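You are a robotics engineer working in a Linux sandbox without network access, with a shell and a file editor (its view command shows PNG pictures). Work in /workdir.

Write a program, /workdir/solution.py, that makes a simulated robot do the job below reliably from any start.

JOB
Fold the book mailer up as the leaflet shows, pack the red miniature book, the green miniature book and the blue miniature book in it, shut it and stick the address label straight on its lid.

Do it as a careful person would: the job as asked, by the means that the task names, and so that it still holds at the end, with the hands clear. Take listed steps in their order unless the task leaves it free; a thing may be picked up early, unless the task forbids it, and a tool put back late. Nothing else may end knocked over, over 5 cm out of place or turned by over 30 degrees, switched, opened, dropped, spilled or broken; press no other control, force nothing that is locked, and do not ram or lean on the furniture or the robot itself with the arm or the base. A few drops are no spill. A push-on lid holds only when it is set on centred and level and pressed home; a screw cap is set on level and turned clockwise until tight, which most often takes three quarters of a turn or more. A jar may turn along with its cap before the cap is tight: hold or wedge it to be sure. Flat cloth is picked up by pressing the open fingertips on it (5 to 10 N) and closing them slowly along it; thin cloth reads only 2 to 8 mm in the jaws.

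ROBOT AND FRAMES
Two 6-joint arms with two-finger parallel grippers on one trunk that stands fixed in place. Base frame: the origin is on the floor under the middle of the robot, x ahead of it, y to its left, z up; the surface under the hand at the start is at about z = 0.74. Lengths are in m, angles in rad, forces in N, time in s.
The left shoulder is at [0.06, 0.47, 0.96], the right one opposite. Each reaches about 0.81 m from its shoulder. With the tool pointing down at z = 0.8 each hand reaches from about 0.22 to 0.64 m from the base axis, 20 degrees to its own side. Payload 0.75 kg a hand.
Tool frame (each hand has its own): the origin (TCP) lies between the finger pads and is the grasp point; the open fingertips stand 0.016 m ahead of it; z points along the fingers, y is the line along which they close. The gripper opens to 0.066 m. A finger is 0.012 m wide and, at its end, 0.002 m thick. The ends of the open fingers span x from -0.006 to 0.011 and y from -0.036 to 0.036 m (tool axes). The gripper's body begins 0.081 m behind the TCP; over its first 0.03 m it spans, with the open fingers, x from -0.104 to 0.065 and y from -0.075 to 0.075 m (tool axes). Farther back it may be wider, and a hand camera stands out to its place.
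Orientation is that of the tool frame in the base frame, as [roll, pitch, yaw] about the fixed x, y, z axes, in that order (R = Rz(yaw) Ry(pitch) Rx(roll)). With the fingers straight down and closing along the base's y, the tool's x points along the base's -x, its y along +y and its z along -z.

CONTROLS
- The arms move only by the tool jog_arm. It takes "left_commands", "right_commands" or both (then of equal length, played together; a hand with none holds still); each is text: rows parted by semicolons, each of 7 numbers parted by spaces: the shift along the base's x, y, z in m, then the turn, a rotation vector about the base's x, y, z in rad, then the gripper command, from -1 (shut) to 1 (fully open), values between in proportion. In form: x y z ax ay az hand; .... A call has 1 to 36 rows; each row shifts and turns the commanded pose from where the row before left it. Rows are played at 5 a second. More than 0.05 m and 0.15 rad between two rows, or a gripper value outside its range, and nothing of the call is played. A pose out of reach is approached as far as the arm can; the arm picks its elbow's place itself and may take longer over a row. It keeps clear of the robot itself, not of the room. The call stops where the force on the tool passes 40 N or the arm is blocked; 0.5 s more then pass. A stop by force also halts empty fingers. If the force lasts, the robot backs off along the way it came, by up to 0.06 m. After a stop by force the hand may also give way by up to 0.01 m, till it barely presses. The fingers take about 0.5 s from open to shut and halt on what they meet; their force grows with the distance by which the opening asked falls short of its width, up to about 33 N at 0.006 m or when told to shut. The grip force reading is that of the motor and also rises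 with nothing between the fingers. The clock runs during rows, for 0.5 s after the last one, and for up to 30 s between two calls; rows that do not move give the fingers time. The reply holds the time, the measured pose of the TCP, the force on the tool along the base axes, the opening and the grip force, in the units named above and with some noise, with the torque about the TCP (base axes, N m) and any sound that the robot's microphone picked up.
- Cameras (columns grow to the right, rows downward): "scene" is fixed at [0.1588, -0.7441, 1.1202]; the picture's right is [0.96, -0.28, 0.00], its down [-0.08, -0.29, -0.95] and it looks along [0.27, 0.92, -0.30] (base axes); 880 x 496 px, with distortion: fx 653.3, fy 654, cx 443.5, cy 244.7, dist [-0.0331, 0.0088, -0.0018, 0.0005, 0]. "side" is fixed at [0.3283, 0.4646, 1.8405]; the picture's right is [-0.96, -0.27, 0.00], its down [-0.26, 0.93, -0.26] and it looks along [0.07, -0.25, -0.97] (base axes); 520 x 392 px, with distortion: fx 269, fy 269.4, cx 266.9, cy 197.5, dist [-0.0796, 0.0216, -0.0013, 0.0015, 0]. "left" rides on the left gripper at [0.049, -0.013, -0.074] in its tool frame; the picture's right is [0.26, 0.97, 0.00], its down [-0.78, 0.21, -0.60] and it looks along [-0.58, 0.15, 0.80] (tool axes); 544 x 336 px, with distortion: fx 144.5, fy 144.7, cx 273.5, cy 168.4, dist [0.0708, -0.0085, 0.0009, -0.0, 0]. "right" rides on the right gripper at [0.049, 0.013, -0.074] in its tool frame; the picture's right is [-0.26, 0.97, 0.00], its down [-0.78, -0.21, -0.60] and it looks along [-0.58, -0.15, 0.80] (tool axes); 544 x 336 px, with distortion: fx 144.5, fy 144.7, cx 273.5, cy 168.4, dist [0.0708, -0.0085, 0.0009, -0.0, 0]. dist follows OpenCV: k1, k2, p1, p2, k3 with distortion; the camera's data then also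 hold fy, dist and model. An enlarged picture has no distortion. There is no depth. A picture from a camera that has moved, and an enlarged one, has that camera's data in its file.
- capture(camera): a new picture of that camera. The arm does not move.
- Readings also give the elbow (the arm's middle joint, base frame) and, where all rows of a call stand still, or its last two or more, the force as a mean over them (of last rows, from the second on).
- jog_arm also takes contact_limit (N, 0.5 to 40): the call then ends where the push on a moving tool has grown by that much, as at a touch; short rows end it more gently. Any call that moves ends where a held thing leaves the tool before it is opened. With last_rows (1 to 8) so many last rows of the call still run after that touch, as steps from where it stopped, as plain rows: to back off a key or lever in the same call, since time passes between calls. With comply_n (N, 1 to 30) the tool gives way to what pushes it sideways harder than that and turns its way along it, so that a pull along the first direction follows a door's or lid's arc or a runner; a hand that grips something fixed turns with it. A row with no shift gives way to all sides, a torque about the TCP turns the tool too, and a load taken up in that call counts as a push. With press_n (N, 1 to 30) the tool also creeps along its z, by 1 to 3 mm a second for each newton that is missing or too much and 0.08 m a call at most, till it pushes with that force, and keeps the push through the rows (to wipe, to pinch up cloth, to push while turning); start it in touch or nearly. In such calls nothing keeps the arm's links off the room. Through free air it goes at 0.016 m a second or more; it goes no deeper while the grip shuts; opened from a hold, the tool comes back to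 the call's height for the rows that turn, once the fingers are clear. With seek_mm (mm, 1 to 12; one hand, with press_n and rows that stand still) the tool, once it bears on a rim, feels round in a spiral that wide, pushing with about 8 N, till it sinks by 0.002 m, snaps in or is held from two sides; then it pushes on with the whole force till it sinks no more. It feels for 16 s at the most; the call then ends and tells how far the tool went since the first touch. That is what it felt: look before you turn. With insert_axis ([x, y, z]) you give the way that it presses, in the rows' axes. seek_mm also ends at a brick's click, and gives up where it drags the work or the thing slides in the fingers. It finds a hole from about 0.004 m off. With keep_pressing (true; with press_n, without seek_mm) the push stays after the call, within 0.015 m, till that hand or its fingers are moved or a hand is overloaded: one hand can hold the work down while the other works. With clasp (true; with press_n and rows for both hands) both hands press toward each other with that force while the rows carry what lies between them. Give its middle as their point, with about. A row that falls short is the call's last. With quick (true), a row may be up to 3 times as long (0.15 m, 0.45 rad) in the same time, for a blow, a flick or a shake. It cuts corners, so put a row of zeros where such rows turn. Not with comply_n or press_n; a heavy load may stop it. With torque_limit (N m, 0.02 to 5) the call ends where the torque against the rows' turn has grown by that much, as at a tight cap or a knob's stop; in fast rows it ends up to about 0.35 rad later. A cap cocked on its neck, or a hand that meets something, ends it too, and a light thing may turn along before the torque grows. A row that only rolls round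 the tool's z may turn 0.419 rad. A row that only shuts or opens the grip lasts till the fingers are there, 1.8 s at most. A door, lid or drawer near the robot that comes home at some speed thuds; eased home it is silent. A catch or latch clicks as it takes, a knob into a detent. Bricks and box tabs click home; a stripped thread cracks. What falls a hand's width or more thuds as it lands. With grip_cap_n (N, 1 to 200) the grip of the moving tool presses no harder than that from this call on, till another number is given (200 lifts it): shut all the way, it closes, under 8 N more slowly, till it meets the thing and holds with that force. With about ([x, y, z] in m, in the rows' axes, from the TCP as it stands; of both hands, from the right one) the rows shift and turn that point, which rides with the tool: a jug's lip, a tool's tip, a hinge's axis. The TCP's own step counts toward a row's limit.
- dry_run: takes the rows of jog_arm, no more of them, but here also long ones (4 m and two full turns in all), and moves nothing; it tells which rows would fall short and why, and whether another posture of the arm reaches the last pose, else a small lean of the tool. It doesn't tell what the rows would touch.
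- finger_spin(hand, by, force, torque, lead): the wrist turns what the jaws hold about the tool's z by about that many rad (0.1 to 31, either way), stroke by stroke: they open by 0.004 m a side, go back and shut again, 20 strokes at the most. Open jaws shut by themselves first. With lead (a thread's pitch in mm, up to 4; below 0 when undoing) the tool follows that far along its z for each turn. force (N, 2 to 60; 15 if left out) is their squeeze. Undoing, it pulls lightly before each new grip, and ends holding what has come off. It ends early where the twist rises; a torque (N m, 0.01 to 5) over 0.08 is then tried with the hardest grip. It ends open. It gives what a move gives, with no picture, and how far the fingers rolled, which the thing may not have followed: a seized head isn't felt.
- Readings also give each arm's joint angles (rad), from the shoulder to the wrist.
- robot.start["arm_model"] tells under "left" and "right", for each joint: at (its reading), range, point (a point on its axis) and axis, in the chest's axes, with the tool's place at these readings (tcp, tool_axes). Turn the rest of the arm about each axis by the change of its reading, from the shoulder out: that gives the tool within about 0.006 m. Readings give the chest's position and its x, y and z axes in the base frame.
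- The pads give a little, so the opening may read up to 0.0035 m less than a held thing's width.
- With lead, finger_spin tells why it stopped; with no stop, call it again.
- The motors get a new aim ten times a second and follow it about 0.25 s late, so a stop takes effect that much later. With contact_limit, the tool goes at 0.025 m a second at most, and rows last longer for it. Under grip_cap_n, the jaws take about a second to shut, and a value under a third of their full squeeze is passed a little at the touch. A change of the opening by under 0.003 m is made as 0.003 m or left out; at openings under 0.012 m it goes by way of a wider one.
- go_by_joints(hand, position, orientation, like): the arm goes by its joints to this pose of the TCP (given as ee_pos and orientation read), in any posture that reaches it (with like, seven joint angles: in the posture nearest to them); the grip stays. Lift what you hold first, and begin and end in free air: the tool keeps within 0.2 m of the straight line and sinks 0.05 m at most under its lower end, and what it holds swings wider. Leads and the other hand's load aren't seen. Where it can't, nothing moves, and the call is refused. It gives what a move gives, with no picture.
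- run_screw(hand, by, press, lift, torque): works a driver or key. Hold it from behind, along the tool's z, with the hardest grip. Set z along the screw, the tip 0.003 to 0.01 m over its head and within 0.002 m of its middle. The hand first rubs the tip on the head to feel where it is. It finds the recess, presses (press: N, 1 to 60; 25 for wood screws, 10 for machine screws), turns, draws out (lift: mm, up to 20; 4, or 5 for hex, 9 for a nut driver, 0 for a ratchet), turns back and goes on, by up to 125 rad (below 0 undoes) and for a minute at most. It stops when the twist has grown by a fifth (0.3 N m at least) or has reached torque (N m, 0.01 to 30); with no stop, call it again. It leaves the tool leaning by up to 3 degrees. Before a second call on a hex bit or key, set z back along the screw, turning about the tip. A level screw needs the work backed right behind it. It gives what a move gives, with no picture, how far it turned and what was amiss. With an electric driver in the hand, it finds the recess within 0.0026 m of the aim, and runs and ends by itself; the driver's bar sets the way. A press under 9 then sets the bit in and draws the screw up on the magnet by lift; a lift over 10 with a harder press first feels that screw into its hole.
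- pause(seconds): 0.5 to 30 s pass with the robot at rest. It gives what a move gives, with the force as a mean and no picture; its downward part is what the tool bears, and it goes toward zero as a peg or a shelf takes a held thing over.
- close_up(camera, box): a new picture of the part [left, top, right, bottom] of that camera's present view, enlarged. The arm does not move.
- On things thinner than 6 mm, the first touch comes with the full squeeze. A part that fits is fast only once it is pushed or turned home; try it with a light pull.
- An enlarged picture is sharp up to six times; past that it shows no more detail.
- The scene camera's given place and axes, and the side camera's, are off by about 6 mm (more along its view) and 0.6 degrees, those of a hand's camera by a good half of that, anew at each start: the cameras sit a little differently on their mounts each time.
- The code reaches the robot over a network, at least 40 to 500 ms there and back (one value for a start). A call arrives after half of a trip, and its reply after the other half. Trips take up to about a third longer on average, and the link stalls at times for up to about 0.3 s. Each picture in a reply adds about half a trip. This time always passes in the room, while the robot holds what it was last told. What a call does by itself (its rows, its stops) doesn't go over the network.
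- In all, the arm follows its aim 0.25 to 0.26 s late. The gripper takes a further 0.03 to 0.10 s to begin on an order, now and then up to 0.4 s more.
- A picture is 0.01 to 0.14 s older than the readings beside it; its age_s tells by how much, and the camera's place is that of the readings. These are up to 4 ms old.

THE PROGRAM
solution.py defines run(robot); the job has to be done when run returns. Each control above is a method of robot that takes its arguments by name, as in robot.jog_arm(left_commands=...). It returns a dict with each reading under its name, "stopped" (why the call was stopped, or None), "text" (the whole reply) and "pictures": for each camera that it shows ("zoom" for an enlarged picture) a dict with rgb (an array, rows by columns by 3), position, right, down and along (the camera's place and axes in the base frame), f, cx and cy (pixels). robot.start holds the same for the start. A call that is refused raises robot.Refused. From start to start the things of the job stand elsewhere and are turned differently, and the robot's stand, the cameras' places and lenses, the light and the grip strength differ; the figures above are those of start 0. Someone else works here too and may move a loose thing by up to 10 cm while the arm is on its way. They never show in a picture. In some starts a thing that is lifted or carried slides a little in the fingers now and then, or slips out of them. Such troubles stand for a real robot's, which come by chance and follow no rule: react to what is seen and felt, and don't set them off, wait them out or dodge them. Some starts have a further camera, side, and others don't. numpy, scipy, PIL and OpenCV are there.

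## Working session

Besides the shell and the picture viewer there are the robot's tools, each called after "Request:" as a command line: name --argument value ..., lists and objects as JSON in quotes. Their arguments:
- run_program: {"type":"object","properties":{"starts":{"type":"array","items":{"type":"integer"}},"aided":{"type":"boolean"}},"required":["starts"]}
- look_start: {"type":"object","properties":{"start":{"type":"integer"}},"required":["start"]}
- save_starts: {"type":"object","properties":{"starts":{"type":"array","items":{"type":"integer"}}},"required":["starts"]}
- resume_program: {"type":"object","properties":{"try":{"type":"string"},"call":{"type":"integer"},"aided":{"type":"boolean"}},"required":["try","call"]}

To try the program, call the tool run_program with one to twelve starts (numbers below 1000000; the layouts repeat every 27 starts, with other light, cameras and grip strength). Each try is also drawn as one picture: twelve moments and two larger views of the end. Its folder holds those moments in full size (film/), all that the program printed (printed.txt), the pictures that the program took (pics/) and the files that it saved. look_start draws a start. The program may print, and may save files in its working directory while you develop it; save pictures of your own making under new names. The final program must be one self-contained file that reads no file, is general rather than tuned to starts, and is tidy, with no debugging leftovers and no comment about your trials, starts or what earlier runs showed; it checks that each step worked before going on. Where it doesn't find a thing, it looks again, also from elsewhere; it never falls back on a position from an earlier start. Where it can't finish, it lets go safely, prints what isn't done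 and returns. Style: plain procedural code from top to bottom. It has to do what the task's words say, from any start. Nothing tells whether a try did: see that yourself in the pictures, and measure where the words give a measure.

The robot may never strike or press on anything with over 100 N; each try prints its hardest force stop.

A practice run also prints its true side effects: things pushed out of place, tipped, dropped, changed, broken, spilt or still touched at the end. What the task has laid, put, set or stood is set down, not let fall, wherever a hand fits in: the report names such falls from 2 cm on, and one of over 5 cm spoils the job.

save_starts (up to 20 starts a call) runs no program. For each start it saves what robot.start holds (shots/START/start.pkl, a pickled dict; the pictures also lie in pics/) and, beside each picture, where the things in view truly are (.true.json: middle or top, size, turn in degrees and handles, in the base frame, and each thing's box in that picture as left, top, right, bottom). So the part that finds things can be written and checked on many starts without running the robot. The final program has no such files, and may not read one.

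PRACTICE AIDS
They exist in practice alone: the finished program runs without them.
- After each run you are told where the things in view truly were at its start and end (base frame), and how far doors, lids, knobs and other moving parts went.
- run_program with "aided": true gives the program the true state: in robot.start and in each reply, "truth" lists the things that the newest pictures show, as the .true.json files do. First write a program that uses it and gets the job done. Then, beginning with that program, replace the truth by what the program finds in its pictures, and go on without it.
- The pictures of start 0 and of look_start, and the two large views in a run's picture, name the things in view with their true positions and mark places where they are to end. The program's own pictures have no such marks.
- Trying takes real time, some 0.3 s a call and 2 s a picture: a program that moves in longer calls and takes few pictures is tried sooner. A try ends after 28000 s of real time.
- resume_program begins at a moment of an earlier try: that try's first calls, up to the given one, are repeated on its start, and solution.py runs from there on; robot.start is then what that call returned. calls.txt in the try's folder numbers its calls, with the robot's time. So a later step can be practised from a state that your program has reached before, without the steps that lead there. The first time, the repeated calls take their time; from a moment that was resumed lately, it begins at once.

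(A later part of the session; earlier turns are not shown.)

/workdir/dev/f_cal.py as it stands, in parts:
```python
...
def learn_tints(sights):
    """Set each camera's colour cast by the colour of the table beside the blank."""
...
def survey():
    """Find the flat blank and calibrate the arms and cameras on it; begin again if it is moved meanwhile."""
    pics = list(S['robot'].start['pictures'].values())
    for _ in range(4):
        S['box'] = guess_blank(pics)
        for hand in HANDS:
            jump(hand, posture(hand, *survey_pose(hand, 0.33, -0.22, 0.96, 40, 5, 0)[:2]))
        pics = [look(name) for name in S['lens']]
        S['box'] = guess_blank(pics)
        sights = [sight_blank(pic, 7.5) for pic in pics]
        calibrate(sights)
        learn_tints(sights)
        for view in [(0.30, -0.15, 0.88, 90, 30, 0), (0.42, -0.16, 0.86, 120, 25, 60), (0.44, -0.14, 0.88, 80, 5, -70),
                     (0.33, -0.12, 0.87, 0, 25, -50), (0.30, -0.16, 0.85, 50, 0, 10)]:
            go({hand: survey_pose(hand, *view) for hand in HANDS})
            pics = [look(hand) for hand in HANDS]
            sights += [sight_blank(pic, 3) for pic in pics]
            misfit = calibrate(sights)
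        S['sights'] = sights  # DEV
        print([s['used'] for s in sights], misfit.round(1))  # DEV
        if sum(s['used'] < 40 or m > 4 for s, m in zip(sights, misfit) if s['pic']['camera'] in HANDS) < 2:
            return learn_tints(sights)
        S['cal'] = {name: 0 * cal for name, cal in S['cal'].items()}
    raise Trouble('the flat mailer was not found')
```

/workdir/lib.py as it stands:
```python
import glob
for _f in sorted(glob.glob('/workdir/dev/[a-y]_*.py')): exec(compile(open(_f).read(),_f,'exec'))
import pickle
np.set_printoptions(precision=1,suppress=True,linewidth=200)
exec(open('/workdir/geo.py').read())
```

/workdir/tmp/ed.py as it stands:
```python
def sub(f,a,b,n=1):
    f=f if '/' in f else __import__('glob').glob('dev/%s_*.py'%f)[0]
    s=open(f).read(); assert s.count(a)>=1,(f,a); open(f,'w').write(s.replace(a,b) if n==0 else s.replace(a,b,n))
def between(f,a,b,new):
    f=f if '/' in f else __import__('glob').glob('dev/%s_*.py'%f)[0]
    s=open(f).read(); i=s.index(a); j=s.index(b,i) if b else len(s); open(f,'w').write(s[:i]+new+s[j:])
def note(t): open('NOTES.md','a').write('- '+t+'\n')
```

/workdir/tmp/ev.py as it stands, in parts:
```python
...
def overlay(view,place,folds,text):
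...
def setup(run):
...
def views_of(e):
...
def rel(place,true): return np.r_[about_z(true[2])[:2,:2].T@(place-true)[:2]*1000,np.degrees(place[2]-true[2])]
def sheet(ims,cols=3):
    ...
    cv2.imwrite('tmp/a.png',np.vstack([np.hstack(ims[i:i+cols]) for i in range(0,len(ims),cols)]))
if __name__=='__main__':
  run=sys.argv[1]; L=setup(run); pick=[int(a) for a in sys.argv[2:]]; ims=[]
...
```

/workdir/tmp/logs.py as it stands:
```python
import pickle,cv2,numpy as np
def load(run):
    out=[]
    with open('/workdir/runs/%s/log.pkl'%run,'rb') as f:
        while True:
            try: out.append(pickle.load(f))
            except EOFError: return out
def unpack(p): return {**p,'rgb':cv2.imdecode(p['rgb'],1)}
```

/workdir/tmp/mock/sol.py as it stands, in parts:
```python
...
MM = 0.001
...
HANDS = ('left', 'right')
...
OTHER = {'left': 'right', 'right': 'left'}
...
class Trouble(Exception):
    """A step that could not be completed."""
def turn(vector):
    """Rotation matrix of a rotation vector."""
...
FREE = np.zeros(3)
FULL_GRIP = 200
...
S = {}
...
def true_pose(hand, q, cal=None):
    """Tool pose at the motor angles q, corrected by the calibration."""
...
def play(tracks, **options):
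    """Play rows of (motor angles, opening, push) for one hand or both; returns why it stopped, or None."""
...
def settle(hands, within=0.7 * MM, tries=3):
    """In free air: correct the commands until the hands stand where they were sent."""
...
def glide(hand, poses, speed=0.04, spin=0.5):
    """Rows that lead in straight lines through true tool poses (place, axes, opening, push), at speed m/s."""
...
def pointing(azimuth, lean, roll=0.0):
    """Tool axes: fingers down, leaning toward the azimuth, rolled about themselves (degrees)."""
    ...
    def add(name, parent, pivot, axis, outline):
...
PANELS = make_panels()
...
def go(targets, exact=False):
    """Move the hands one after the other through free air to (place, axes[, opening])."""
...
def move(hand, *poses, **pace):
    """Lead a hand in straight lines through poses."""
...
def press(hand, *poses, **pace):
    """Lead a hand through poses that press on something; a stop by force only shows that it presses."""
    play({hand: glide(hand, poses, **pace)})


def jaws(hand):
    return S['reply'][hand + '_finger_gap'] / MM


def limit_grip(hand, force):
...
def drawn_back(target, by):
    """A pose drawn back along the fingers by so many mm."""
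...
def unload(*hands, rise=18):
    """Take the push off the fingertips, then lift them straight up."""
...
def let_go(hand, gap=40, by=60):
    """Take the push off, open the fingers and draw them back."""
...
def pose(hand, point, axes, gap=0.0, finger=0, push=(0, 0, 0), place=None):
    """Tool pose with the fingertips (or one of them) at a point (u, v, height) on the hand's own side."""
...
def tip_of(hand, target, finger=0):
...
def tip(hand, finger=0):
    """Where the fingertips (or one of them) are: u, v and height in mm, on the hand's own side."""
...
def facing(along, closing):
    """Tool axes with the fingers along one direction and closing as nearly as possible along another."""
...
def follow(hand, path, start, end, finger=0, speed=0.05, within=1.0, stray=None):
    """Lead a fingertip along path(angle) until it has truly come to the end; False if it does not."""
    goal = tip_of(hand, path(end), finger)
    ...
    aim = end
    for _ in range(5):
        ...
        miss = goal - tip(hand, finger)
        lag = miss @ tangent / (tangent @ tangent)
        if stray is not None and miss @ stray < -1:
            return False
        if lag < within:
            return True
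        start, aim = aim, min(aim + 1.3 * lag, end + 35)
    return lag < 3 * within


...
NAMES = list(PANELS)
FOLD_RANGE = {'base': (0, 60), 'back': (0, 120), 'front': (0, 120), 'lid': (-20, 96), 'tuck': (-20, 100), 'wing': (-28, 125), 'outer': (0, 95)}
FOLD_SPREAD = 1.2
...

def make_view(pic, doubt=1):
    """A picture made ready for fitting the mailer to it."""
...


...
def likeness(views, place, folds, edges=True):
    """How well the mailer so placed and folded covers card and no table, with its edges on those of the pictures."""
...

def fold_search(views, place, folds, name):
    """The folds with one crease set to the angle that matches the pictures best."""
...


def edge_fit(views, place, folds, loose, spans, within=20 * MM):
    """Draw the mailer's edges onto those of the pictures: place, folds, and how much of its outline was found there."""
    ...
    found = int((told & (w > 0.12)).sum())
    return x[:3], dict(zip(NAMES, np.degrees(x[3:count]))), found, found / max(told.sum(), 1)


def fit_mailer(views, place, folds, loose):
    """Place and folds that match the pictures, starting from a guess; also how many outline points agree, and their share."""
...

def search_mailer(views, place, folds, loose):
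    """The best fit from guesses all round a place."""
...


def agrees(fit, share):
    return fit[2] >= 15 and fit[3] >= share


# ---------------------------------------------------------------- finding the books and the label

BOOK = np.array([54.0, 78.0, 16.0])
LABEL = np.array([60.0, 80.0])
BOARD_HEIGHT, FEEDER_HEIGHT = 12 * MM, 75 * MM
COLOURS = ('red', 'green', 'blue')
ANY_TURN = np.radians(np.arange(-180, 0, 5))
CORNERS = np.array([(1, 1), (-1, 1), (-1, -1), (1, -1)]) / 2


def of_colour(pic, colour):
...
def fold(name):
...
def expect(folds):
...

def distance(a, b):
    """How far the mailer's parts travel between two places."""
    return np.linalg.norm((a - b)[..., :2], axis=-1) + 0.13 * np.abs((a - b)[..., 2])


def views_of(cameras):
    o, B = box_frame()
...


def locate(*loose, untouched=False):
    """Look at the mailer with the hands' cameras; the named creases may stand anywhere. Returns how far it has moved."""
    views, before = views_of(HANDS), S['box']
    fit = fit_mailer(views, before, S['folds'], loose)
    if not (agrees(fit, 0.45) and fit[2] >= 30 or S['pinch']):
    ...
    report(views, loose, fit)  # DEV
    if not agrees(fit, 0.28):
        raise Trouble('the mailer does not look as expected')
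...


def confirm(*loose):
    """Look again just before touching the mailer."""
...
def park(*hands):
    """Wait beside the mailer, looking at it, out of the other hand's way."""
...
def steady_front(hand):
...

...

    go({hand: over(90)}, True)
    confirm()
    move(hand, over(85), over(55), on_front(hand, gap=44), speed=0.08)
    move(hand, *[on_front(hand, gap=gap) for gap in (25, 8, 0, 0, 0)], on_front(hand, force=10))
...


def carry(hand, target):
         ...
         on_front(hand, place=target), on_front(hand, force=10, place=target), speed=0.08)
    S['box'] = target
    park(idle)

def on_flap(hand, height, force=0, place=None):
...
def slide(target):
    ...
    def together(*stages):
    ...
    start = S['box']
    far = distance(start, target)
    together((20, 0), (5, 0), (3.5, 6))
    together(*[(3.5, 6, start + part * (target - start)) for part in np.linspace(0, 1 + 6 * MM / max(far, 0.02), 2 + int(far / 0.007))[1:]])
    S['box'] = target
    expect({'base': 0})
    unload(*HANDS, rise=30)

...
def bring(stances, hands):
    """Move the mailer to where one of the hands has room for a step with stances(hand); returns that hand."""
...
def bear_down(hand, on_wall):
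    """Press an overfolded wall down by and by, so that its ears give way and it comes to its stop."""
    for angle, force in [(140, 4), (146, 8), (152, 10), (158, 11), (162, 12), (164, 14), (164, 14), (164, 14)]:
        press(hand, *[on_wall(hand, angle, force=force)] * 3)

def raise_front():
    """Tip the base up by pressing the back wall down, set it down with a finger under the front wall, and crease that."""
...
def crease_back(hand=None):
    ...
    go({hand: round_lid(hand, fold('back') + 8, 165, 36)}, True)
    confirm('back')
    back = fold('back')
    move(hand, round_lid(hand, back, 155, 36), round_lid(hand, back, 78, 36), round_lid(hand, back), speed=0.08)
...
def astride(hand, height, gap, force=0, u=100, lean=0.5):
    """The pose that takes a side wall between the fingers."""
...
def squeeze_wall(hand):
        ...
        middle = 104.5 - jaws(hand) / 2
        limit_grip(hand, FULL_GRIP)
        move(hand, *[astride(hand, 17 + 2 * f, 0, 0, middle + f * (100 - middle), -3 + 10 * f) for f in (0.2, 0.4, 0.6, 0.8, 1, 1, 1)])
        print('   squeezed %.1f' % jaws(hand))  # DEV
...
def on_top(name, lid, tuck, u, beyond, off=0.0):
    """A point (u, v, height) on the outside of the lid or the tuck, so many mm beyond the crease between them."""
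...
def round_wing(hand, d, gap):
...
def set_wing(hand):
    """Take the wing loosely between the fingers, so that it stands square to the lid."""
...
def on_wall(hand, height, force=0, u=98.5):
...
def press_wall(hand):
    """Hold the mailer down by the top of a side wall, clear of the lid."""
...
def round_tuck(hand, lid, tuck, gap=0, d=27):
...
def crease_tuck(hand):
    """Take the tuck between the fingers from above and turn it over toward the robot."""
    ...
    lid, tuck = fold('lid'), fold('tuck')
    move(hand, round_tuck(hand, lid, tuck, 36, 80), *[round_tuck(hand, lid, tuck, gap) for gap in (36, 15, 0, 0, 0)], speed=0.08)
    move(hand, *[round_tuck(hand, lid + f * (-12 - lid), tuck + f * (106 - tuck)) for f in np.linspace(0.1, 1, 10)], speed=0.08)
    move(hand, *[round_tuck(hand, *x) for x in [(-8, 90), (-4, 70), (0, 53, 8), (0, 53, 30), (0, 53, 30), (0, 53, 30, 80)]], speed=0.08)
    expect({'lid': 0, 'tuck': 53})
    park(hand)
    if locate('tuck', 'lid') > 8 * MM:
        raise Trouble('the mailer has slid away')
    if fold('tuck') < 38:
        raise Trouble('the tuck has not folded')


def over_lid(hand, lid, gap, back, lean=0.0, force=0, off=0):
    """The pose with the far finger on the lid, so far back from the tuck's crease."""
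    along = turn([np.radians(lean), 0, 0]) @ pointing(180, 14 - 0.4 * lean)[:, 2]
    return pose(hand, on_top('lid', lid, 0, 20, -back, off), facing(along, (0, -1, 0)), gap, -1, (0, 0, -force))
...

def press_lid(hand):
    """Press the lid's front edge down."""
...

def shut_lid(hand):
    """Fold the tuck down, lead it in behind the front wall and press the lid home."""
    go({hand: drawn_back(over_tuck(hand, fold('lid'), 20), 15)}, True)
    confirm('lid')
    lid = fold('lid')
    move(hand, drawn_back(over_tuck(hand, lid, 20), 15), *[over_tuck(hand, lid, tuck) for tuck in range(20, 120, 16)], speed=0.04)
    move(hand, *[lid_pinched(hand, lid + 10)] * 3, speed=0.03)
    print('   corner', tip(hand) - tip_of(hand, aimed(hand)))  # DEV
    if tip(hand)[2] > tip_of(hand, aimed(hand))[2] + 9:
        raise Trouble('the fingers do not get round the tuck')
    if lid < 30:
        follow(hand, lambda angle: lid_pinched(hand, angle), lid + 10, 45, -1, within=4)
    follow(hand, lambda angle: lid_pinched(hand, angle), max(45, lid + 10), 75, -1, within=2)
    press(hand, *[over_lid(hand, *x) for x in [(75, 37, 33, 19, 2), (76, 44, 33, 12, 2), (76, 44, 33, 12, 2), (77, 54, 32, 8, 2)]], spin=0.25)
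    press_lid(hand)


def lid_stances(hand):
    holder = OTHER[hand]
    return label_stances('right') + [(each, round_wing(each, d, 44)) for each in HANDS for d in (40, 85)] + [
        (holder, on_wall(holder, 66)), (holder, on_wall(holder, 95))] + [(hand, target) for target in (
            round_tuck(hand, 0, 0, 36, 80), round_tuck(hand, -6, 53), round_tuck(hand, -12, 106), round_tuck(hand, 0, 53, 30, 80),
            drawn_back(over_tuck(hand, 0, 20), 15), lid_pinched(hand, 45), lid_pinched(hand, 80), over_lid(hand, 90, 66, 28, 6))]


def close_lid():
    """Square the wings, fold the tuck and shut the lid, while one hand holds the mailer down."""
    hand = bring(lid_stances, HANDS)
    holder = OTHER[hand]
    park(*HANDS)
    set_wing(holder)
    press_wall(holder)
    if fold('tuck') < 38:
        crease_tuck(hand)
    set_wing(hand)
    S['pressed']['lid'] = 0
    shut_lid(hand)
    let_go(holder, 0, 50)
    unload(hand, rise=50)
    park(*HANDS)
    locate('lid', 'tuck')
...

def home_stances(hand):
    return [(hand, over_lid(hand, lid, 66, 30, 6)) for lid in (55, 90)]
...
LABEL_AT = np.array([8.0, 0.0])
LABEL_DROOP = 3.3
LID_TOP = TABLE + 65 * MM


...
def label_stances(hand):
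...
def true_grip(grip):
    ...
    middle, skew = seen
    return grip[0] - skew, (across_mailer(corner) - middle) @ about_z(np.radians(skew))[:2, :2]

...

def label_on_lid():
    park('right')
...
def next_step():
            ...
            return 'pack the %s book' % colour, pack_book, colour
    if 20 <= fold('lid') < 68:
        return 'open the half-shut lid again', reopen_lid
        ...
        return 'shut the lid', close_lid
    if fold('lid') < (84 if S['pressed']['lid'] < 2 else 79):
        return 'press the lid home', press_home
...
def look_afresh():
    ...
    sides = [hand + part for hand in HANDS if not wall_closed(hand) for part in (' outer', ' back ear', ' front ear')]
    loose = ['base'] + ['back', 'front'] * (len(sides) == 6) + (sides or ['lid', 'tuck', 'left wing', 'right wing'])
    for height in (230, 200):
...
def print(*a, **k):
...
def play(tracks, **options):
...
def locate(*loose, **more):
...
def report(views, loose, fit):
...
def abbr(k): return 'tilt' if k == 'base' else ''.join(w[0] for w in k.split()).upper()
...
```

View /workdir/tmp/a.png

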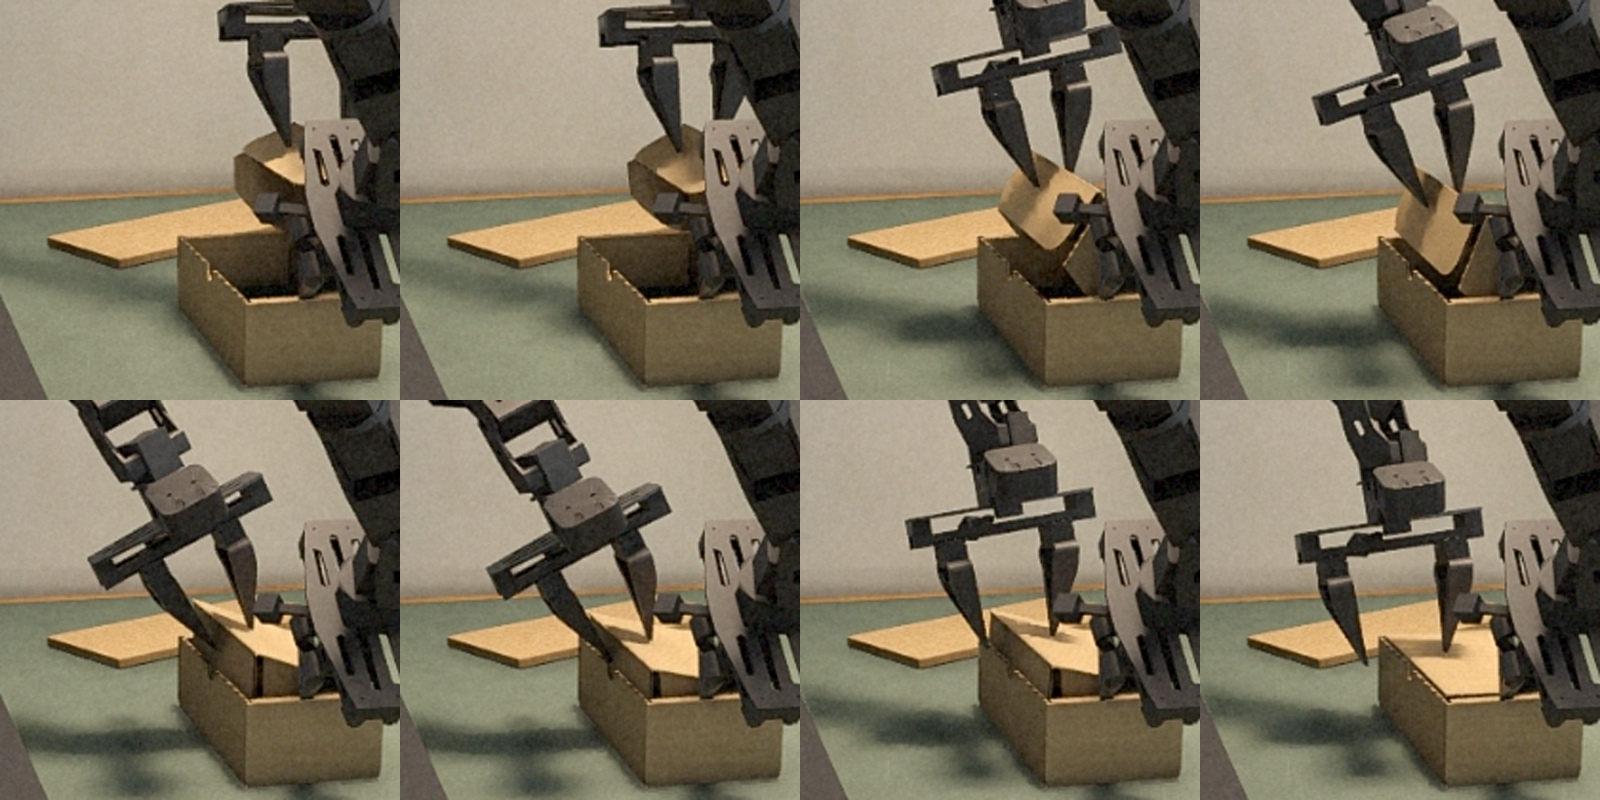

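```bash
cd /workdir && sed -n '/>> shut the lid \[/,/>> stick/p' runs/094_start33/out.txt | cut -c1-150 | head -24; echo; sed -n '/>> raise the front/,/>> fold/p' runs/094_start28/out.txt | grep -v STOP | cut -c1-190; echo; sed -n '/>> raise the right wall/,/>> pack/p' runs/094_start52/out.txt | cut -c1-170; grep -h "TEXT" runs/094_start*/out.txt | cut -c1-150 | sed 's/TEXT [0-9]*//' | sort | uniq -c | sort -rn | head
```

```text
>> shut the lid [491, 798s] 393,83,-92 B89 F88 LW90 RW105
   plan lid_stances left 12 None
    ~ 497 close_lid/set_wing/c m[1,2,0] n368 s0.77  | e[2,1,1] 
    ~ 508 close_lid/press_wall/c m[-1,-1,-1] n324 s0.71  | e[1,0,0] 
   on wall [100.1  -5.1  65.6]
    ~ 519 close_lid/crease_tuck/c m[0,2,0] n122 s0.77  | e[1,2,0] 
    ~ 525 close_lid/crease_tuck m[0,0,-1] n241 s0.73 T36 L-1 | e[1,0,0] 
trying to shut the lid: the tuck has not folded
    ~ 531 look_afresh m[0,0,1] n479 s0.70 tilt-0 L-0 T100 LW89 RW89 | e[1,0,0] 
>> shut the lid #2 [531, 862s] 395,83,-92 B90 F89 LW89 RW89 T100
   plan lid_stances left 12 None
    ~ 537 close_lid/set_wing/c m[1,1,0] n316 s0.69  | e[2,0,0] T=51(+48)
    ~ 548 close_lid/press_wall/c m[-2,-1,0] n345 s0.69  | e[1,-1,0] T=51(+47)
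   on wall [99.1 -5.5 65.9]
    ~ 555 close_lid/set_wing/c m[1,2,0] n139 s0.74  | e[1,1,0] 
    ~ 565 close_lid/shut_lid/c m[0,2,-1] n130 s0.55 L-22 | e[0,1,0] L=-13(-9) T=34(+64)
   corner [-1.2 -0.5  1.4]
   lid pressed [ 26.4 -27.4  47.3]
    ~ 579 close_lid m[0,-1,0] n385 s0.86 L-10 T90 | e[1,0,0] 
>> shut the lid #3 [579, 944s] 398,82,-94 B89 F89 LW90 L-10 RW88 T90
   plan lid_stances left 12 None
    ~ 585 close_lid/set_wing/c m[2,0,0] n266 s0.50  | e[3,0,0] T=36(+53)
    ~ 594 close_lid/press_wall/c m[-2,0,0] n353 s0.65  | e[1,-1,0] T=36(+53)
   on wall [100.1  -5.7  65.8]

>> raise the front wall [82, 127s] 327,60,-93 B33 LW9
   plan front_stances right 19 [420.  60. -90.]
    ~ 89 aise_front/bring/slide/c m[0,0,0] n156 s0.92  | e[0,0,0] 
    ~ 94 raise_front/bring m[0,-7,-1] n175 s0.88 tilt0 | e[0,0,0] 
   plan front_stances right 15 None
    ~ 101 raise_front/c m[-1,0,0] n221 s0.78 tilt0 | e[-1,0,0] 
    ~ 109 raise_front m[2,7,3] n126 s0.59  | e[-2,0,0] 
    ~ 130 raise_front m[3,4,0] n185 s0.72 F90 LFE-40 RFE-40 | e[0,3,-1] 
    ~ 139 aise_front/crease_back/c m[0,-1,0] n169 s0.83 B30 | e[0,1,0] 
    ~ 158 raise_front/crease_back m[-4,-30,8] n430 s0.79 B52 F94 LW3 LBE-2 RBE-2 | e[-1,0,0] 
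>> crease the back wall [158, 260s] 393,59,-80 B52 F94 LFE-39 RFE-39
   plan crease_stances right 20 [390.  60. -90.]
    ~ 164 ing/carry/steady_front/c m[0,0,0] n205 s0.75  | e[-1,0,0] 
    ~ 171 crease_back/bring m[2,1,0] n193 s0.84 tilt1 | e[-1,0,0] 
   plan crease_stances right 22 None
    ~ 184 crease_back/c m[0,0,0] n89 s0.49 B51 | e[-1,1,0] 
    ~ 201 crease_back m[1,-6,-1] n518 s0.70 B88 F82 RW-14 LBE-28 RBE-26 | e[0,-1,0] 
>> bend the left wing back [201, 353s] 386,58,-91 B88 F82 LBE-28 LFE-38 RBE-26 RFE-38 RW-14
   plan bend_stances left 23 None
    ~ 207 bend_wing/steady_front/c m[0,0,0] n288 s0.73  | e[0,0,0] 
    ~ 215 bend_wing/c m[0,5,1] n118 s0.69 B99 | e[0,5,1] B=85(+14)
trying to bend the left wing back: the wing is not between the fingers
    ~ 226 look_afresh m[-1,-5,-1] n366 s0.48 tilt1 B86 F124 LO-1 LT-0 LI-0 LBE-27 LFE-4 RO-1 RT-0 RI-1 RBE-24 RFE-3 | e[0,0,0] LFE=-39(+35) RFE=-38(+35)
>> bend the left wing back #2 [226, 405s] 386,58,-91 B86 F124 LBE-27 RBE-24 RW-14
   plan bend_stances left 23 None
    ~ 230 bend_wing/steady_front/c m[1,0,0] n205 s0.46  | e[1,0,0] F=90(+33) RFE=-38(+35)
trying to bend the left wing back: the front wall is not between the fingers
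    ~ 238 look_afresh m[-1,-23,-3] n552 s0.74 tilt-1 B82 F79 LO-0 LT-0 LI-0 LBE-27 LFE-32 RO0 RT-0 RI-1 RBE-25 RFE-29 | e[0,-1,0] 
>> bend the left wing back #3 [238, 434s] 363,58,-94 B82 F79 LBE-27 LFE-32 RBE-25 RFE-29 RW-15
   plan bend_stances left 26 None
    ~ 242 bend_wing/steady_front/c m[0,0,0] n313 s0.77  | e[0,-1,0] 
    ~ 249 bend_wing/c m[-1,2,0] n112 s0.70 B81 | e[-1,-1,0] 
    ~ 254 bend_wing m[1,1,0] n224 s0.78 B81 | e[0,0,0] 
>> fold the left back ear in [254, 476s] 366,57,-94 B81 F92 LBE-26 LFE-32 LW-17 RBE-26 RFE-27 RW-15

>> raise the right wall [278, 572s] 420,135,-88 B89 F93 LW-34 RBE84 RFE91 RW-17
   plan raise_stances right 30 None
    ~ 281 raise_flap/c m[0,0,0] n113 s0.76  | e[-2,-1,0] LW=-16(-19)
    ~ 289 raise_flap m[-5,-2,2] n158 s0.66 RO44 RT26 RI-0 RW-12 | e[-2,-4,1] LW=-16(-19)
>> roll the right wall in [289, 599s] 419,139,-86 B88 F94 LW-34 RBE85 RFE92 RO44 RT26 RW-12
   plan roll_stances right 18 [390.  90. -90.]
    ~ 293 roll_flap/bring m[-6,-2,-1] n164 s0.62 tilt-1 | e[-5,0,-1] LW=-16(-19)
   plan roll_stances right 14 None
    ~ 296 roll_flap/c m[1,0,1] n104 s0.79  | e[-4,0,0] 
   squeezed 9.9
   stroke 8
   TEXT 308 ['heard: click']
    ~ 323 roll_flap m[5,0,-1] n281 s0.58 RO97 RT39 RI24 B88 | e[0,-1,0] LW=-16(-18) RT=82(-43) RI=97(-73)
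>> roll the right wall in #2 [323, 667s] 387,90,-91 B88 F90 LW-34 RBE90 RFE90 RI24 RO97 RT39 RW-12
   plan roll_stances right 20 None
    ~ 329 roll_flap/steady_front/c m[-1,0,0] n186 s0.60  | e[-1,-1,-1] LW=-16(-18)
    ~ 334 roll_flap/c m[-1,1,0] n125 s0.68  | e[-3,0,-1] LW=-16(-18)
   squeezed 9.2
   stroke 8
   stroke 12
   stroke 16
   stroke 16
    ~ 371 roll_flap m[4,-2,-1] n308 s0.57 RO90 RT90 RI90 B87 | e[0,-1,0] LW=-16(-18)
>> pack the red book [371, 766s] 386,88,-93 B87 F89 LW-34 RW-11
     12     ['heard: click']
```

```bash
cd /workdir && cat > tmp/t.py <<'E'
src=open('tmp/ev.py').read().split("if __name__")[0]; exec(src)
L=setup('094_start48')
E=[x for x in L if x['kind']=='locate' and max([abs(v) for v in x['folds'].values()]+[0])<12][:3]
S['box']=E[0]['box']; S['folds']={}; S['tint']={k:v for k,v in S['tint'].items() if k in HANDS}
learn_tints([dict(pic=unpack(p)) for p in E[0]['pics']])
ims=[]
for i,e in enumerate(L):
    if e['kind']=='locate' and 490<e['call']<660:
        V=views_of(e); fit=fit_mailer(V,e['box'],e['folds'],e['loose']); print(i,e['call'],e['caller'][-20:],fit[2],'%.2f'%fit[3],rel(fit[0],e['true'][0]),rel(e['fit'][0],e['true'][0]))
        if e['call'] in (539,598): ims+=[overlay(v,*fit[:2],str(i)) for v in V]
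sheet(ims,2)
E
python3 tmp/t.py
```

```text
67 493 pack_book/lay_book 73 0.50 [-4.4  0.6  0.2] [-4.6  0.6  0.2]
68 503 pack_book/look_in 117 0.60 [-5.   1.2 -0.1] [-4.9  1.  -0. ]
70 510 steady_front/confirm 105 0.56 [-4.4 -1.2 -0.5] [-4.5 -0.8 -0.3]
71 517 g/pinch_flap/confirm 39 0.38 [11.2  0.2 -1.7] [ 9.4  0.7 -1.7]
72 526 fold_wing 156 0.43 [-2.7 -1.3 -0.1] [-3.9 -0.9  0.4]
73 531 steady_front/confirm 85 0.53 [-5.9 -1.7  0.2] [-5.5 -1.7  0.2]
74 539 g/pinch_flap/confirm 55 0.72 [-4.3  1.4  0.7] [-19.4   1.    0.8]
75 548 fold_wing 152 0.40 [-4.2 -1.8 -0.1] [-4.2 -1.9 -0.1]
76 554 lid/set_wing/confirm 147 0.53 [-3.5 -0.9 -0.4] [-3.6 -0.7 -0.5]
77 565 d/press_wall/confirm 108 0.40 [-2.9 -0.6 -1.5] [ 2.2 -0.8 -1.7]
78 575 /crease_tuck/confirm 49 0.35 [-6.   1.1 -0.5] [-1.4 -0.6 -1.4]
79 581 lose_lid/crease_tuck 107 0.35 [-6.   0.  -1.6] [-6.3 -0.3 -1.8]
80 587 lid/set_wing/confirm 86 0.36 [-5.2  0.8 -1.1] [-5.3  0.8 -1.2]
81 598 lid/shut_lid/confirm 49 0.28 [-22.    3.5  -0.3] [-15.4   3.9  -0.4]
82 610 look_afresh 112 0.41 [-1.6 -2.5 -0.2] [-0.2 -2.4 -0.1]
83 616 lid/set_wing/confirm 128 0.62 [ 0.6 -1.   0.1] [ 0.6 -1.5  0. ]
84 627 d/press_wall/confirm 78 0.40 [ 0.7 -0.7 -0. ] [ 0.9 -0.8 -0.1]
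85 638 lid/set_wing/confirm 126 0.58 [-2.4  0.3 -0.7] [-1.9  0.3 -0.6]
86 649 lid/shut_lid/confirm 46 0.29 [-15.6  -0.4  -0.7] [-16.8  -0.4  -0.8]
```

View /workdir/tmp/a.png

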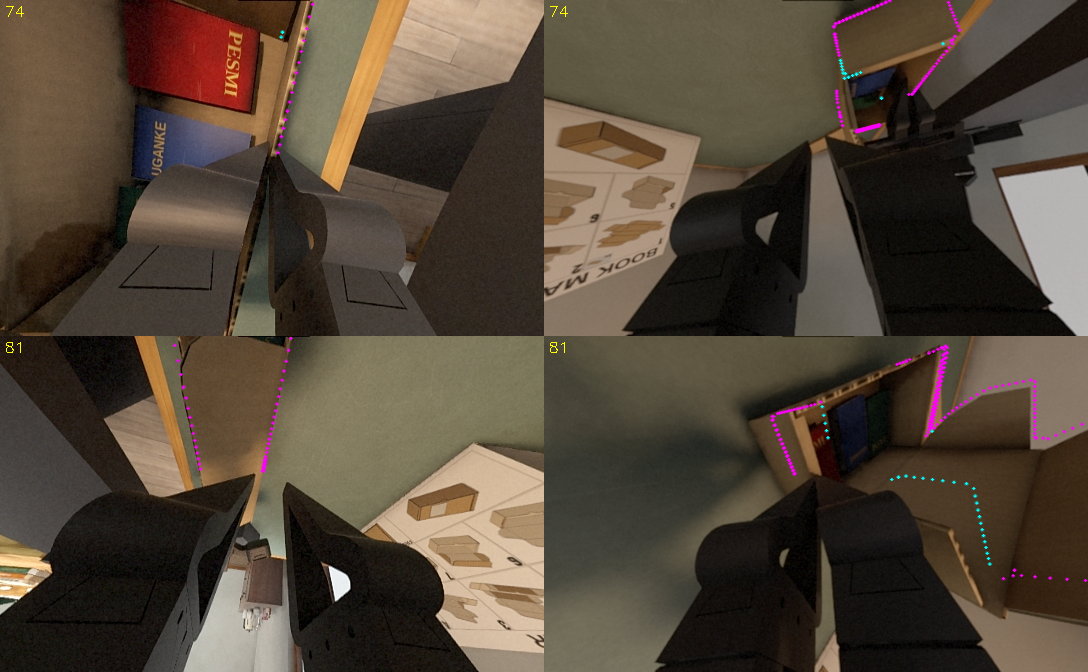

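```bash
cd /workdir && cat > tmp/margins.py <<'E'
src=open('tmp/ev.py').read().split("if __name__")[0]; exec(src)
def setup2(run):
    L=setup(run); S.setdefault('swept',set(PANELS))
    E=[x for x in L if x['kind']=='locate' and max([abs(v) for v in x['folds'].values()]+[0])<12]
    S['box']=E[0]['box']; S['folds']={}; S['tint']={k:v for k,v in S['tint'].items() if k in HANDS}
    learn_tints([dict(pic=unpack(p)) for p in E[0]['pics']])
    return L
if __name__=='__main__':
  for run in sys.argv[1:]:
    L=setup2(run); S['swept']=set(PANELS)
    for i,e in enumerate(L):
        if e['kind']!='locate' or not e['true'] or not [l for l in e['loose'] if l!='base']: continue
        V=views_of(e); place,folds=e['fit'][:2]; tf=e['true'][1]
        place=edge_fit(V,place,{**folds,**{k:tf[k] for k in e['seen'] if k in tf}},(),(5,4,3),2*MM)[0]
        for name in e['loose']:
            if name not in e['seen'] or name=='base': continue
            base={**folds,**{k:tf[k] for k in e['seen'] if k in tf}}
            best=fold_search(V,place,base,name)
            near=max(likeness(V,place,{**base,name:base[name]+d}) for d in (-4,0,4))
            if name.endswith('outer'):
                h=name.split()[0]; alts=[{**base,name:a,h+' top':b,h+' inner':c} for a,b,c in [(50,26,0),(70,45,40),(81,50,45),(90,90,90)] if abs(a-base[name])+abs(b-base[h+' top'])+abs(c-base[h+' inner'])>50]
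            else: alts=[{**base,name:a} for a in np.arange(*FOLD_RANGE.get(name.split()[-1],(-48,125)),8.) if abs(a-base[name])>25]
            sc=[likeness(V,place,a) for a in alts]; k=int(np.argmax(sc))
            print(run,i,e['caller'].split('/')[-2 if e['caller'].endswith('confirm') else -1]+('/c' if e['caller'].endswith('confirm') else ''),abbr(name),'%.0f %.0f %.0f %.0f %.0f'%(base[name],best[name],alts[k][name],near-sc[k],near-np.median(sc)),flush=True)
E
ls -d runs/089_start* runs/094_start* | sed 's#runs/##' | xargs -P 2 -n 7 python3 tmp/margins.py > tmp/margins.txt 2>&1; wc -l tmp/margins.txt; python3 - <<'E'
import collections,numpy as np
D=collections.defaultdict(list)
for l in open('/workdir/tmp/margins.txt'):
    w=l.split()
    if len(w)!=9: print(l[:150]); continue
    n=w[3][1:] if len(w[3])>1 and w[3][0] in 'LR' else w[3]
    D[w[2],n].append([float(x) for x in w[4:]])
for k,v in sorted(D.items()):
    v=np.array(v); print('%-18s %-3s n%3d  bad %2d  margin min %4.0f p20 %4.0f med %4.0f | vs median alt min %4.0f med %4.0f'%(*k,len(v),(abs(v[:,0]-v[:,1])>12).sum(),v[:,3].min(),np.percentile(v[:,3],20),np.median(v[:,3]),v[:,4].min(),np.median(v[:,4])))
E
```

```text
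365 tmp/margins.txt
bend_wing          B   n  6  bad  0  margin min  311 p20  312 med  372 | vs median alt min  480 med  560
bend_wing/c        B   n 11  bad  5  margin min -316 p20 -115 med 1069 | vs median alt min 1833 med 2907
close_lid          T   n  1  bad  0  margin min  195 p20  195 med  195 | vs median alt min  295 med  295
crease_back        BE  n 22  bad  0  margin min   26 p20   32 med   81 | vs median alt min   77 med  126
crease_back        W   n 15  bad  0  margin min   32 p20   36 med   50 | vs median alt min   46 med   77
crease_tuck        L   n 10  bad  0  margin min  472 p20  620 med  832 | vs median alt min 1049 med 1820
crease_tuck        T   n  6  bad  4  margin min  -54 p20  -40 med  -22 | vs median alt min   87 med  120
fold_ear           B   n 46  bad  0  margin min  204 p20  295 med  338 | vs median alt min  339 med  567
fold_ear           FE  n  2  bad  0  margin min   22 p20   22 med   22 | vs median alt min   33 med   34
fold_ear           W   n 22  bad  0  margin min   -1 p20   16 med   24 | vs median alt min    1 med   40
fold_wing          W   n 18  bad  0  margin min    6 p20   22 med   33 | vs median alt min   89 med  134
lift_wing          W   n 15  bad  0  margin min  218 p20  224 med  233 | vs median alt min  374 med  791
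look_afresh        BE  n 12  bad  0  margin min   12 p20   15 med   86 | vs median alt min   72 med  123
look_afresh        FE  n 20  bad  2  margin min  -29 p20   48 med   69 | vs median alt min   -6 med   85
look_afresh        L   n  4  bad  0  margin min  539 p20  589 med  700 | vs median alt min 1777 med 1828
look_afresh        O   n  8  bad  0  margin min  548 p20  554 med  573 | vs median alt min  587 med  627
look_afresh        T   n  5  bad  0  margin min   58 p20  277 med  343 | vs median alt min  262 med  526
look_afresh        W   n 55  bad  0  margin min   -0 p20    8 med   38 | vs median alt min   27 med  116
raise_flap         W   n  2  bad  0  margin min   49 p20   51 med   54 | vs median alt min   74 med   87
raise_front        F   n 14  bad  0  margin min   83 p20   99 med  113 | vs median alt min  344 med  384
raise_front        FE  n 28  bad  0  margin min    0 p20    0 med    2 | vs median alt min    0 med   17
roll_flap          O   n 29  bad  3  margin min    9 p20   62 med  100 | vs median alt min   21 med  143
shut_lid/c         L   n 14  bad  0  margin min   60 p20  915 med 1792 | vs median alt min  259 med 2294
```

```bash
cd /workdir && python3 - <<'E'
exec(open('tmp/ed.py').read())
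# --- way helpers
sub('d','''    """Lead a hand through poses that press on something; a stop by force only shows that it presses."""
    play({hand''','''    """Lead a hand through poses that press on something; a stop by force only shows that it presses, and is returned."""
    return play({hand''')
sub('d','''def jaws(hand):''','''def lag(hand, target):
    return target[0] - true_pose(hand, S['q'][hand])[0]


def creep(hand, poses, ahead=FREE):
    """Lead a loaded hand through poses one by one, aiming ahead by what it lags; returns how far ahead that is at the end."""
    for target in poses:
        move(hand, (target[0] + ahead, *target[1:]), speed=0.05)
        ahead = ahead + 0.8 * lag(hand, target)
        ahead /= max(1, np.linalg.norm(ahead) / (20 * MM))
    return ahead


def jaws(hand):''')
sub('d',"        lag = miss @ tangent / (tangent @ tangent)","        behind = miss @ tangent / (tangent @ tangent)")
sub('d',"if lag < within:","if behind < within:"); sub('d',"aim + 1.3 * lag","aim + 1.3 * behind"); sub('d',"return lag < 3 * within","return behind < 3 * within")
# --- estimator
sub('g',"FOLD_RANGE = {'base': (0, 60), 'back': (0, 120), 'front': (0, 120), 'lid': (-20, 96), 'tuck': (-20, 100), 'wing': (-28, 125), 'outer': (0, 95)}",
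 "FOLD_RANGE = {'base': (0, 60), 'back': (0, 100), 'front': (0, 100), 'lid': (-20, 93), 'wing': (-24, 113), 'outer': (0, 92)}\nTUCK_REST = 55")
between('g','def fold_search','def edge_fit','''def fold_range(name):
    return FOLD_RANGE.get(name.split()[-1], (-48, 113 if name in S['swept'] else 10))


def fold_search(views, place, folds, name):
    """The folds with one crease set to the angle that matches the pictures best; a slight doubt keeps what was expected."""
    angles = np.arange(*fold_range(name), 4.0)
    tries = [{name: angle} for angle in angles]
    if name == 'lid' and 'tuck' in S['swept']:
        tries = [{name: angle, 'tuck': TUCK_REST} for angle in angles] + [{name: angle, 'tuck': 176 - angle} for angle in angles[angles > 58]]
    if name.endswith('outer'):
        top, inner = name.replace('outer', 'top'), name.replace('outer', 'inner')
        tries += [{name: a, top: b, inner: c} for a, b, c in [(0, 0, 0), (90, 90, 90)] + [
            (a, b, c) for a in range(25, 90, 8) for b, c in ((10, 0), (30, 0), (45, 10), (40, 25), (50, 45))]]

    def merit(trial):
        change = sum(abs(angle - folds.get(crease, 0.0)) for crease, angle in trial.items())
        return likeness(views, place, {**folds, **trial}) - min(12, change / 3)

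    return {**folds, **max([{name: folds.get(name, 0.0)}] + tries, key=merit)}


''')
sub('g',"""    return x[:3], dict(zip(NAMES, np.degrees(x[3:count]))), found""","""    folds = dict(zip(NAMES, np.degrees(x[3:count])))
    return x[:3], {**folds, **{name: np.clip(folds[name], *fold_range(name)) for name in loose}}, found""")
sub('g','''def search_mailer''','''def fit_in_place(views, place, folds, loose):
    """The fit for a mailer that has stayed where it was."""
    for name in loose:
        folds = fold_search(views, place, folds, name)
    return edge_fit(views, place, folds, loose, (10, 7, 5, 4, 3), 2 * MM)


def search_mailer''')
sub('g','''def agrees(fit, share):
    return fit[2] >= 15 and fit[3] >= share
''','''def agrees(fit, share):
    return fit[2] >= 15 and fit[3] >= share


def best_fit(views, place, folds, loose, untouched, held):
    """The mailer's fit; one that the robot has not moved is taken to be in place unless it fits clearly better elsewhere."""
    staying = fit_in_place(views, place, folds, loose) if untouched else None
    if untouched and held:
        return staying
    fit = fit_mailer(views, place, folds, loose)
    if not (agrees(fit, 0.45) and fit[2] >= 30 or held):
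        fit = max(fit, search_mailer(views, place, folds, loose), key=lambda fit: likeness(views, *fit[:2]))
    return staying if untouched and (distance(place, fit[0]) < 8 * MM or fit[2] * fit[3] < 1.3 * staying[2] * staying[3]) else fit
''')
between('i','def distance','def views_of','')
sub('g','def make_view','''def distance(a, b):
    """How far the mailer's parts travel between two places."""
    return np.linalg.norm((a - b)[..., :2], axis=-1) + 0.13 * np.abs((a - b)[..., 2])


def make_view''')
between('i',"    fit = fit_mailer(views, before","    report(","""    held = bool(S['pinch']) or any(S['push'][hand].any() for hand in HANDS)
    fit = best_fit(views, before, S['folds'], loose, untouched, held)
""")
sub('i',"if not agrees(fit, 0.28):","if not (agrees(fit, 0.28) or held and untouched):")
# --- slide
between('i',"    far = distance(start, target)\n    together((20","    S['box'] = target\n    expect({'base': 0})","""    together((20, 0), (5, 0), (3.5, 6))
    together(*[(3.5, 6, start + part * (target - start)) for part in np.linspace(0, 1, 2 + int(distance(start, target) / 0.007))[1:]])
    ends = {hand: on_flap(hand, 3.5, 6, target) for hand in HANDS}
    play({hand: glide(hand, [(end[0] + np.clip(1.2 * lag(hand, end), -0.02, 0.02) * [1, 1, 0], *end[1:])]) for hand, end in ends.items()})
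""")
# --- bear down
between('j',"    for angle, force in [(140, 4)","def raise_front","""    stops = 0
    for angle, force in [(140, 4), (146, 8), (152, 10), (158, 11), (162, 12), (164, 14), (164, 14), (164, 14)]:
        stops += bool(press(hand, *[on_wall(hand, angle, force=force)] * 3))
        if stops > 1:
            break


""")
sub('k',"    confirm('back')\n    move(hand, on_wing","    confirm()\n    move(hand, on_wing")
between('k',"    limit_grip(hand, FULL_GRIP)\n    press(hand, *[astride(hand, 15, 26)]",None,"""    u = np.clip(tip(hand)[0], 95, 105)
    limit_grip(hand, FULL_GRIP)
    press(hand, *[astride(hand, 15, 26, u=u)] * 3)
    move(hand, astride(hand, 17, 26, u=u), astride(hand, 78, 26, u=u), speed=0.1)
    move(hand, *[astride(hand, 78, 1, u=u)] * 2, astride(hand, 70, 1, u=u), speed=0.06)
    settle([hand], tries=1)
    press(hand, astride(hand, 66, 1, 2, u), astride(hand, 65, 1, 17, u), speed=0.06)
    print('   top pressed', u, tip(hand))  # DEV
    clicked = S['clicks'] > clicks
    S['pressed'][hand] += 1 + clicked
    unload(hand, rise=40)
    expect({'back': 90, 'lid': 0})
    park(*HANDS)
    locate('back', *[hand + ' outer'] * (not clicked))
""")
# --- lid
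between('m',"    move(hand, round_tuck(hand, lid, tuck, 36, 80), *[","def over_lid",'''    move(hand, round_tuck(hand, lid, tuck, 36, 80), *[round_tuck(hand, lid, tuck, gap) for gap in (36, 15, 0, 0, 0)], speed=0.08)
    if jaws(hand) < 1.2:
        raise Trouble('the tuck is not between the fingers')
    move(hand, *[round_tuck(hand, lid + f * (-12 - lid), tuck + f * (106 - tuck)) for f in np.linspace(0.1, 1, 10)], speed=0.08)
    print('   tuck turned %.1f' % jaws(hand))  # DEV
    S['swept'].add('tuck')
    expect({'lid': 0, 'tuck': TUCK_REST})
    move(hand, *[round_tuck(hand, *x) for x in [(-8, 90), (-4, 70), (0, 53, 8), (0, 53, 30), (0, 53, 30), (0, 53, 30, 80)]], speed=0.08)
    park(hand)
    if locate('lid') > 10 * MM:
        raise Trouble('the mailer has slid away')


''')
between('m',"def over_lid","def press_lid",'''def tipped(lean):
    """Tool axes that close from front to back, with the fingers leaning so many degrees toward the lid's hinge."""
    return facing(turn([np.radians(lean), 0, 0]) @ pointing(180, 14 - 0.4 * lean)[:, 2], (0, -1, 0))


def over_lid(hand, lid, gap, back, lean=0.0, force=0, off=0):
    """The pose with the far finger on the lid, so far back from the tuck's crease."""
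    return pose(hand, on_top('lid', lid, 0, 20, -back, off), tipped(lean), gap, -1, (0, 0, -force))


def lid_pinched(hand, lid, tuck=123):
    """The pose that pinches lid and tuck together at their crease, so that the tuck points in behind the front wall."""
    lean = max(np.interp(lid, [20, 62], [0, 26]), fold('lid') - 16)
    slope = np.radians(lid - lean)
    corner = np.radians(180 - tuck) - slope
    d = np.interp(lid, [10, 54, 70], [30, 27, 21])
    back = d * np.cos(corner) / np.cos(slope)
    return over_lid(hand, lid, back * np.sin(slope) + d * np.sin(corner) + 3, back, lean)


def over_tuck(hand, tuck):
    """The pose with the near finger on the tuck and the far one well behind the lid."""
    point, axes = on_top('tuck', fold('lid'), tuck, 20, 32), tipped(max(0, fold('lid') - 16))
    return pose(hand, point, axes, (point - on_top('lid', fold('lid'), 0, 20, -25)) @ axes[:, 1] + 13, 1)


''')
between('m',"def shut_lid","def home_stances",'''def shut_lid(hand):
    """Fold the tuck down, lead it in behind the front wall and press the lid home."""
    go({hand: drawn_back(over_tuck(hand, 25), 15)}, True)
    confirm('lid')
    move(hand, drawn_back(over_tuck(hand, 25), 15), *[over_tuck(hand, tuck) for tuck in range(25, 120, 15)], speed=0.04)
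    first = 10 + 0.83 * fold('lid')
    corner = lid_pinched(hand, first)
    move(hand, *[corner] * 2, speed=0.03)
    ahead = creep(hand, [corner] * 3)
    print('   corner', tip(hand) - tip_of(hand, corner), ahead / MM)  # DEV
    if lag(hand, corner) @ corner[1][:, 2] > 7 * MM:
        raise Trouble('the fingers do not get round the tuck')
    ahead = creep(hand, [lid_pinched(hand, lid) for lid in (20, 30, 38, 45, 50, 55, 60, 66, 72) if lid > first], ahead)
    print('   led in', tip(hand) - tip_of(hand, lid_pinched(hand, 72)), ahead / MM)  # DEV
    opening = [over_lid(hand, *x) for x in [(73, 37, 33, 21, 2), (75, 44, 33, 13, 2), (76, 44, 33, 12, 2), (77, 54, 32, 8, 2)]]
    press(hand, *[(p + ahead * part, *rest) for (p, *rest), part in zip(opening, (0.8, 0.5, 0.3, 0))], spin=0.25)
    press_lid(hand)


def lid_stances(hand):
    holder = OTHER[hand]
    stances = [(holder, on_wall(holder, 66)), (holder, on_wall(holder, 95))] + [(hand, target) for target in (
        drawn_back(over_tuck(hand, 25), 15), lid_pinched(hand, 50), lid_pinched(hand, 75), over_lid(hand, 90, 66, 28, 6))]
    if fold('lid') < 20:
        stances += label_stances('right') + [(each, round_wing(each, d, 44)) for each in HANDS for d in (40, 85)] + [
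            (hand, round_tuck(hand, *x)) for x in [(0, 0, 36, 80), (-6, 53), (-12, 106), (0, 53, 30, 80)]]
    return stances


def close_lid():
    """Square the wings, fold the tuck and shut the lid, while one hand holds the mailer down."""
    hand = bring(lid_stances, HANDS)
    holder, upright = OTHER[hand], fold('lid') < 20
    park(*HANDS)
    if upright:
        set_wing(holder)
    press_wall(holder)
    if 'tuck' not in S['swept']:
        crease_tuck(hand)
    if upright:
        set_wing(hand)
    S['pressed']['lid'] = 0
    shut_lid(hand)
    let_go(holder, 0, 50)
    unload(hand, rise=50)
    park(*HANDS)
    locate('lid')


''')
between('y',"    if 20 <= fold('lid') < 68:","    if fold('lid') < (84","""    for hand in HANDS:
        if fold('lid') < 20 and fold(hand + ' wing') < 80:
            return 'fold the %s wing in' % hand, fold_wing, hand
    if fold('lid') < 60:
        return 'shut the lid', close_lid
""")
sub('y',"['lid', 'tuck', 'left wing', 'right wing']","['lid', 'left wing', 'right wing']")
sub('n',"    return grip[0] - skew, (","    return grip[0] - skew + LABEL_TWIST, (")
sub('n',"LABEL_DROOP = 3.3\n","LABEL_DROOP = 3.3\nLABEL_TWIST = 1.5\n")
note('rewrote shut_lid with creep() closed loop + lean for half-shut lid (reopen dropped); tuck by flag; best_fit (stay hypothesis); slide lag make-up; click trusted. Tuck spring is what holds the lid shut: do not overfold it')
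E
cat > tmp/stay.py <<'E'
exec(open('tmp/margins.py').read().split("if __name__")[0])
rng=np.random.default_rng(0)
for run in sys.argv[1:]:
    L=setup2(run); S['swept']=set(PANELS)-{'tuck'}
    for i,e in enumerate(L):
        if e['kind']!='locate' or not e['true'] or not e['caller'].endswith(('confirm','lay_book','look_in','label_on_lid')): continue
        c=e['caller']; held=bool(e['pinch']) or any(k in c for k in ('crease_tuck','shut_lid','crease_back/c','raise_back/c'))
        V=views_of(e); loose=() if 'bend_wing' in c else e['loose']
        fit=best_fit(V,e['box'],e['folds'],loose,True,held)
        out='%s %d %s %d %.1f %.1f %d %.2f'%(run,i,c.replace('/confirm','').split('/')[-1],held,distance(e['fit'][0],e['true'][0])*1000,distance(fit[0],e['true'][0])*1000,fit[2],fit[3])
        if not held and i%2:
            a=rng.uniform(0,6.3); d=rng.choice([.02,.04,.07,.1]); guess=e['box']+[d*np.cos(a),d*np.sin(a),rng.normal()*.1]
            f2=best_fit(V,guess,e['folds'],loose,True,False)
            out+=' | %d %.0f %.0f %d %.2f'%(d*1000,distance(f2[0],e['true'][0])*1000,distance(f2[0],guess)*1000,f2[2],f2[3])
        print(out,flush=True)
E
(timeout 560 sh -c 'echo 094_start48 094_start36 094_start33 094_start52 | xargs -P 2 -n 2 python3 tmp/stay.py' > tmp/stay.txt 2>&1); wc -l tmp/stay.txt; awk '$6>4.5||$5>4.5||$8<.28' tmp/stay.txt | cut -d'|' -f1; echo moved; grep '|' tmp/stay.txt | awk '{n++} $11>8{print} END{print n}'
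```

```text
16 tmp/stay.txt
Traceback (most recent call last):
Traceback (most recent call last):
  File "/workdir/tmp/stay.py", line 1, in <module>
    exec(open('tmp/margins.py').read().split("if __name__")[0])
    ~~~~^^^^^^^^^^^^^^^^^^^^^^^^^^^^^^^^^^^^^^^^^^^^^^^^^^^^^^^
  File "<string>", line 1
    src=open('tmp/ev.py').read().split("
                                       ^
SyntaxError: unterminated string literal (detected at line 1)
  File "/workdir/tmp/stay.py", line 1, in <module>
    exec(open('tmp/margins.py').read().split("if __name__")[0])
    ~~~~^^^^^^^^^^^^^^^^^^^^^^^^^^^^^^^^^^^^^^^^^^^^^^^^^^^^^^^
  File "<string>", line 1
    src=open('tmp/ev.py').read().split("
                                       ^
SyntaxError: unterminated string literal (detected at line 1)
moved
```

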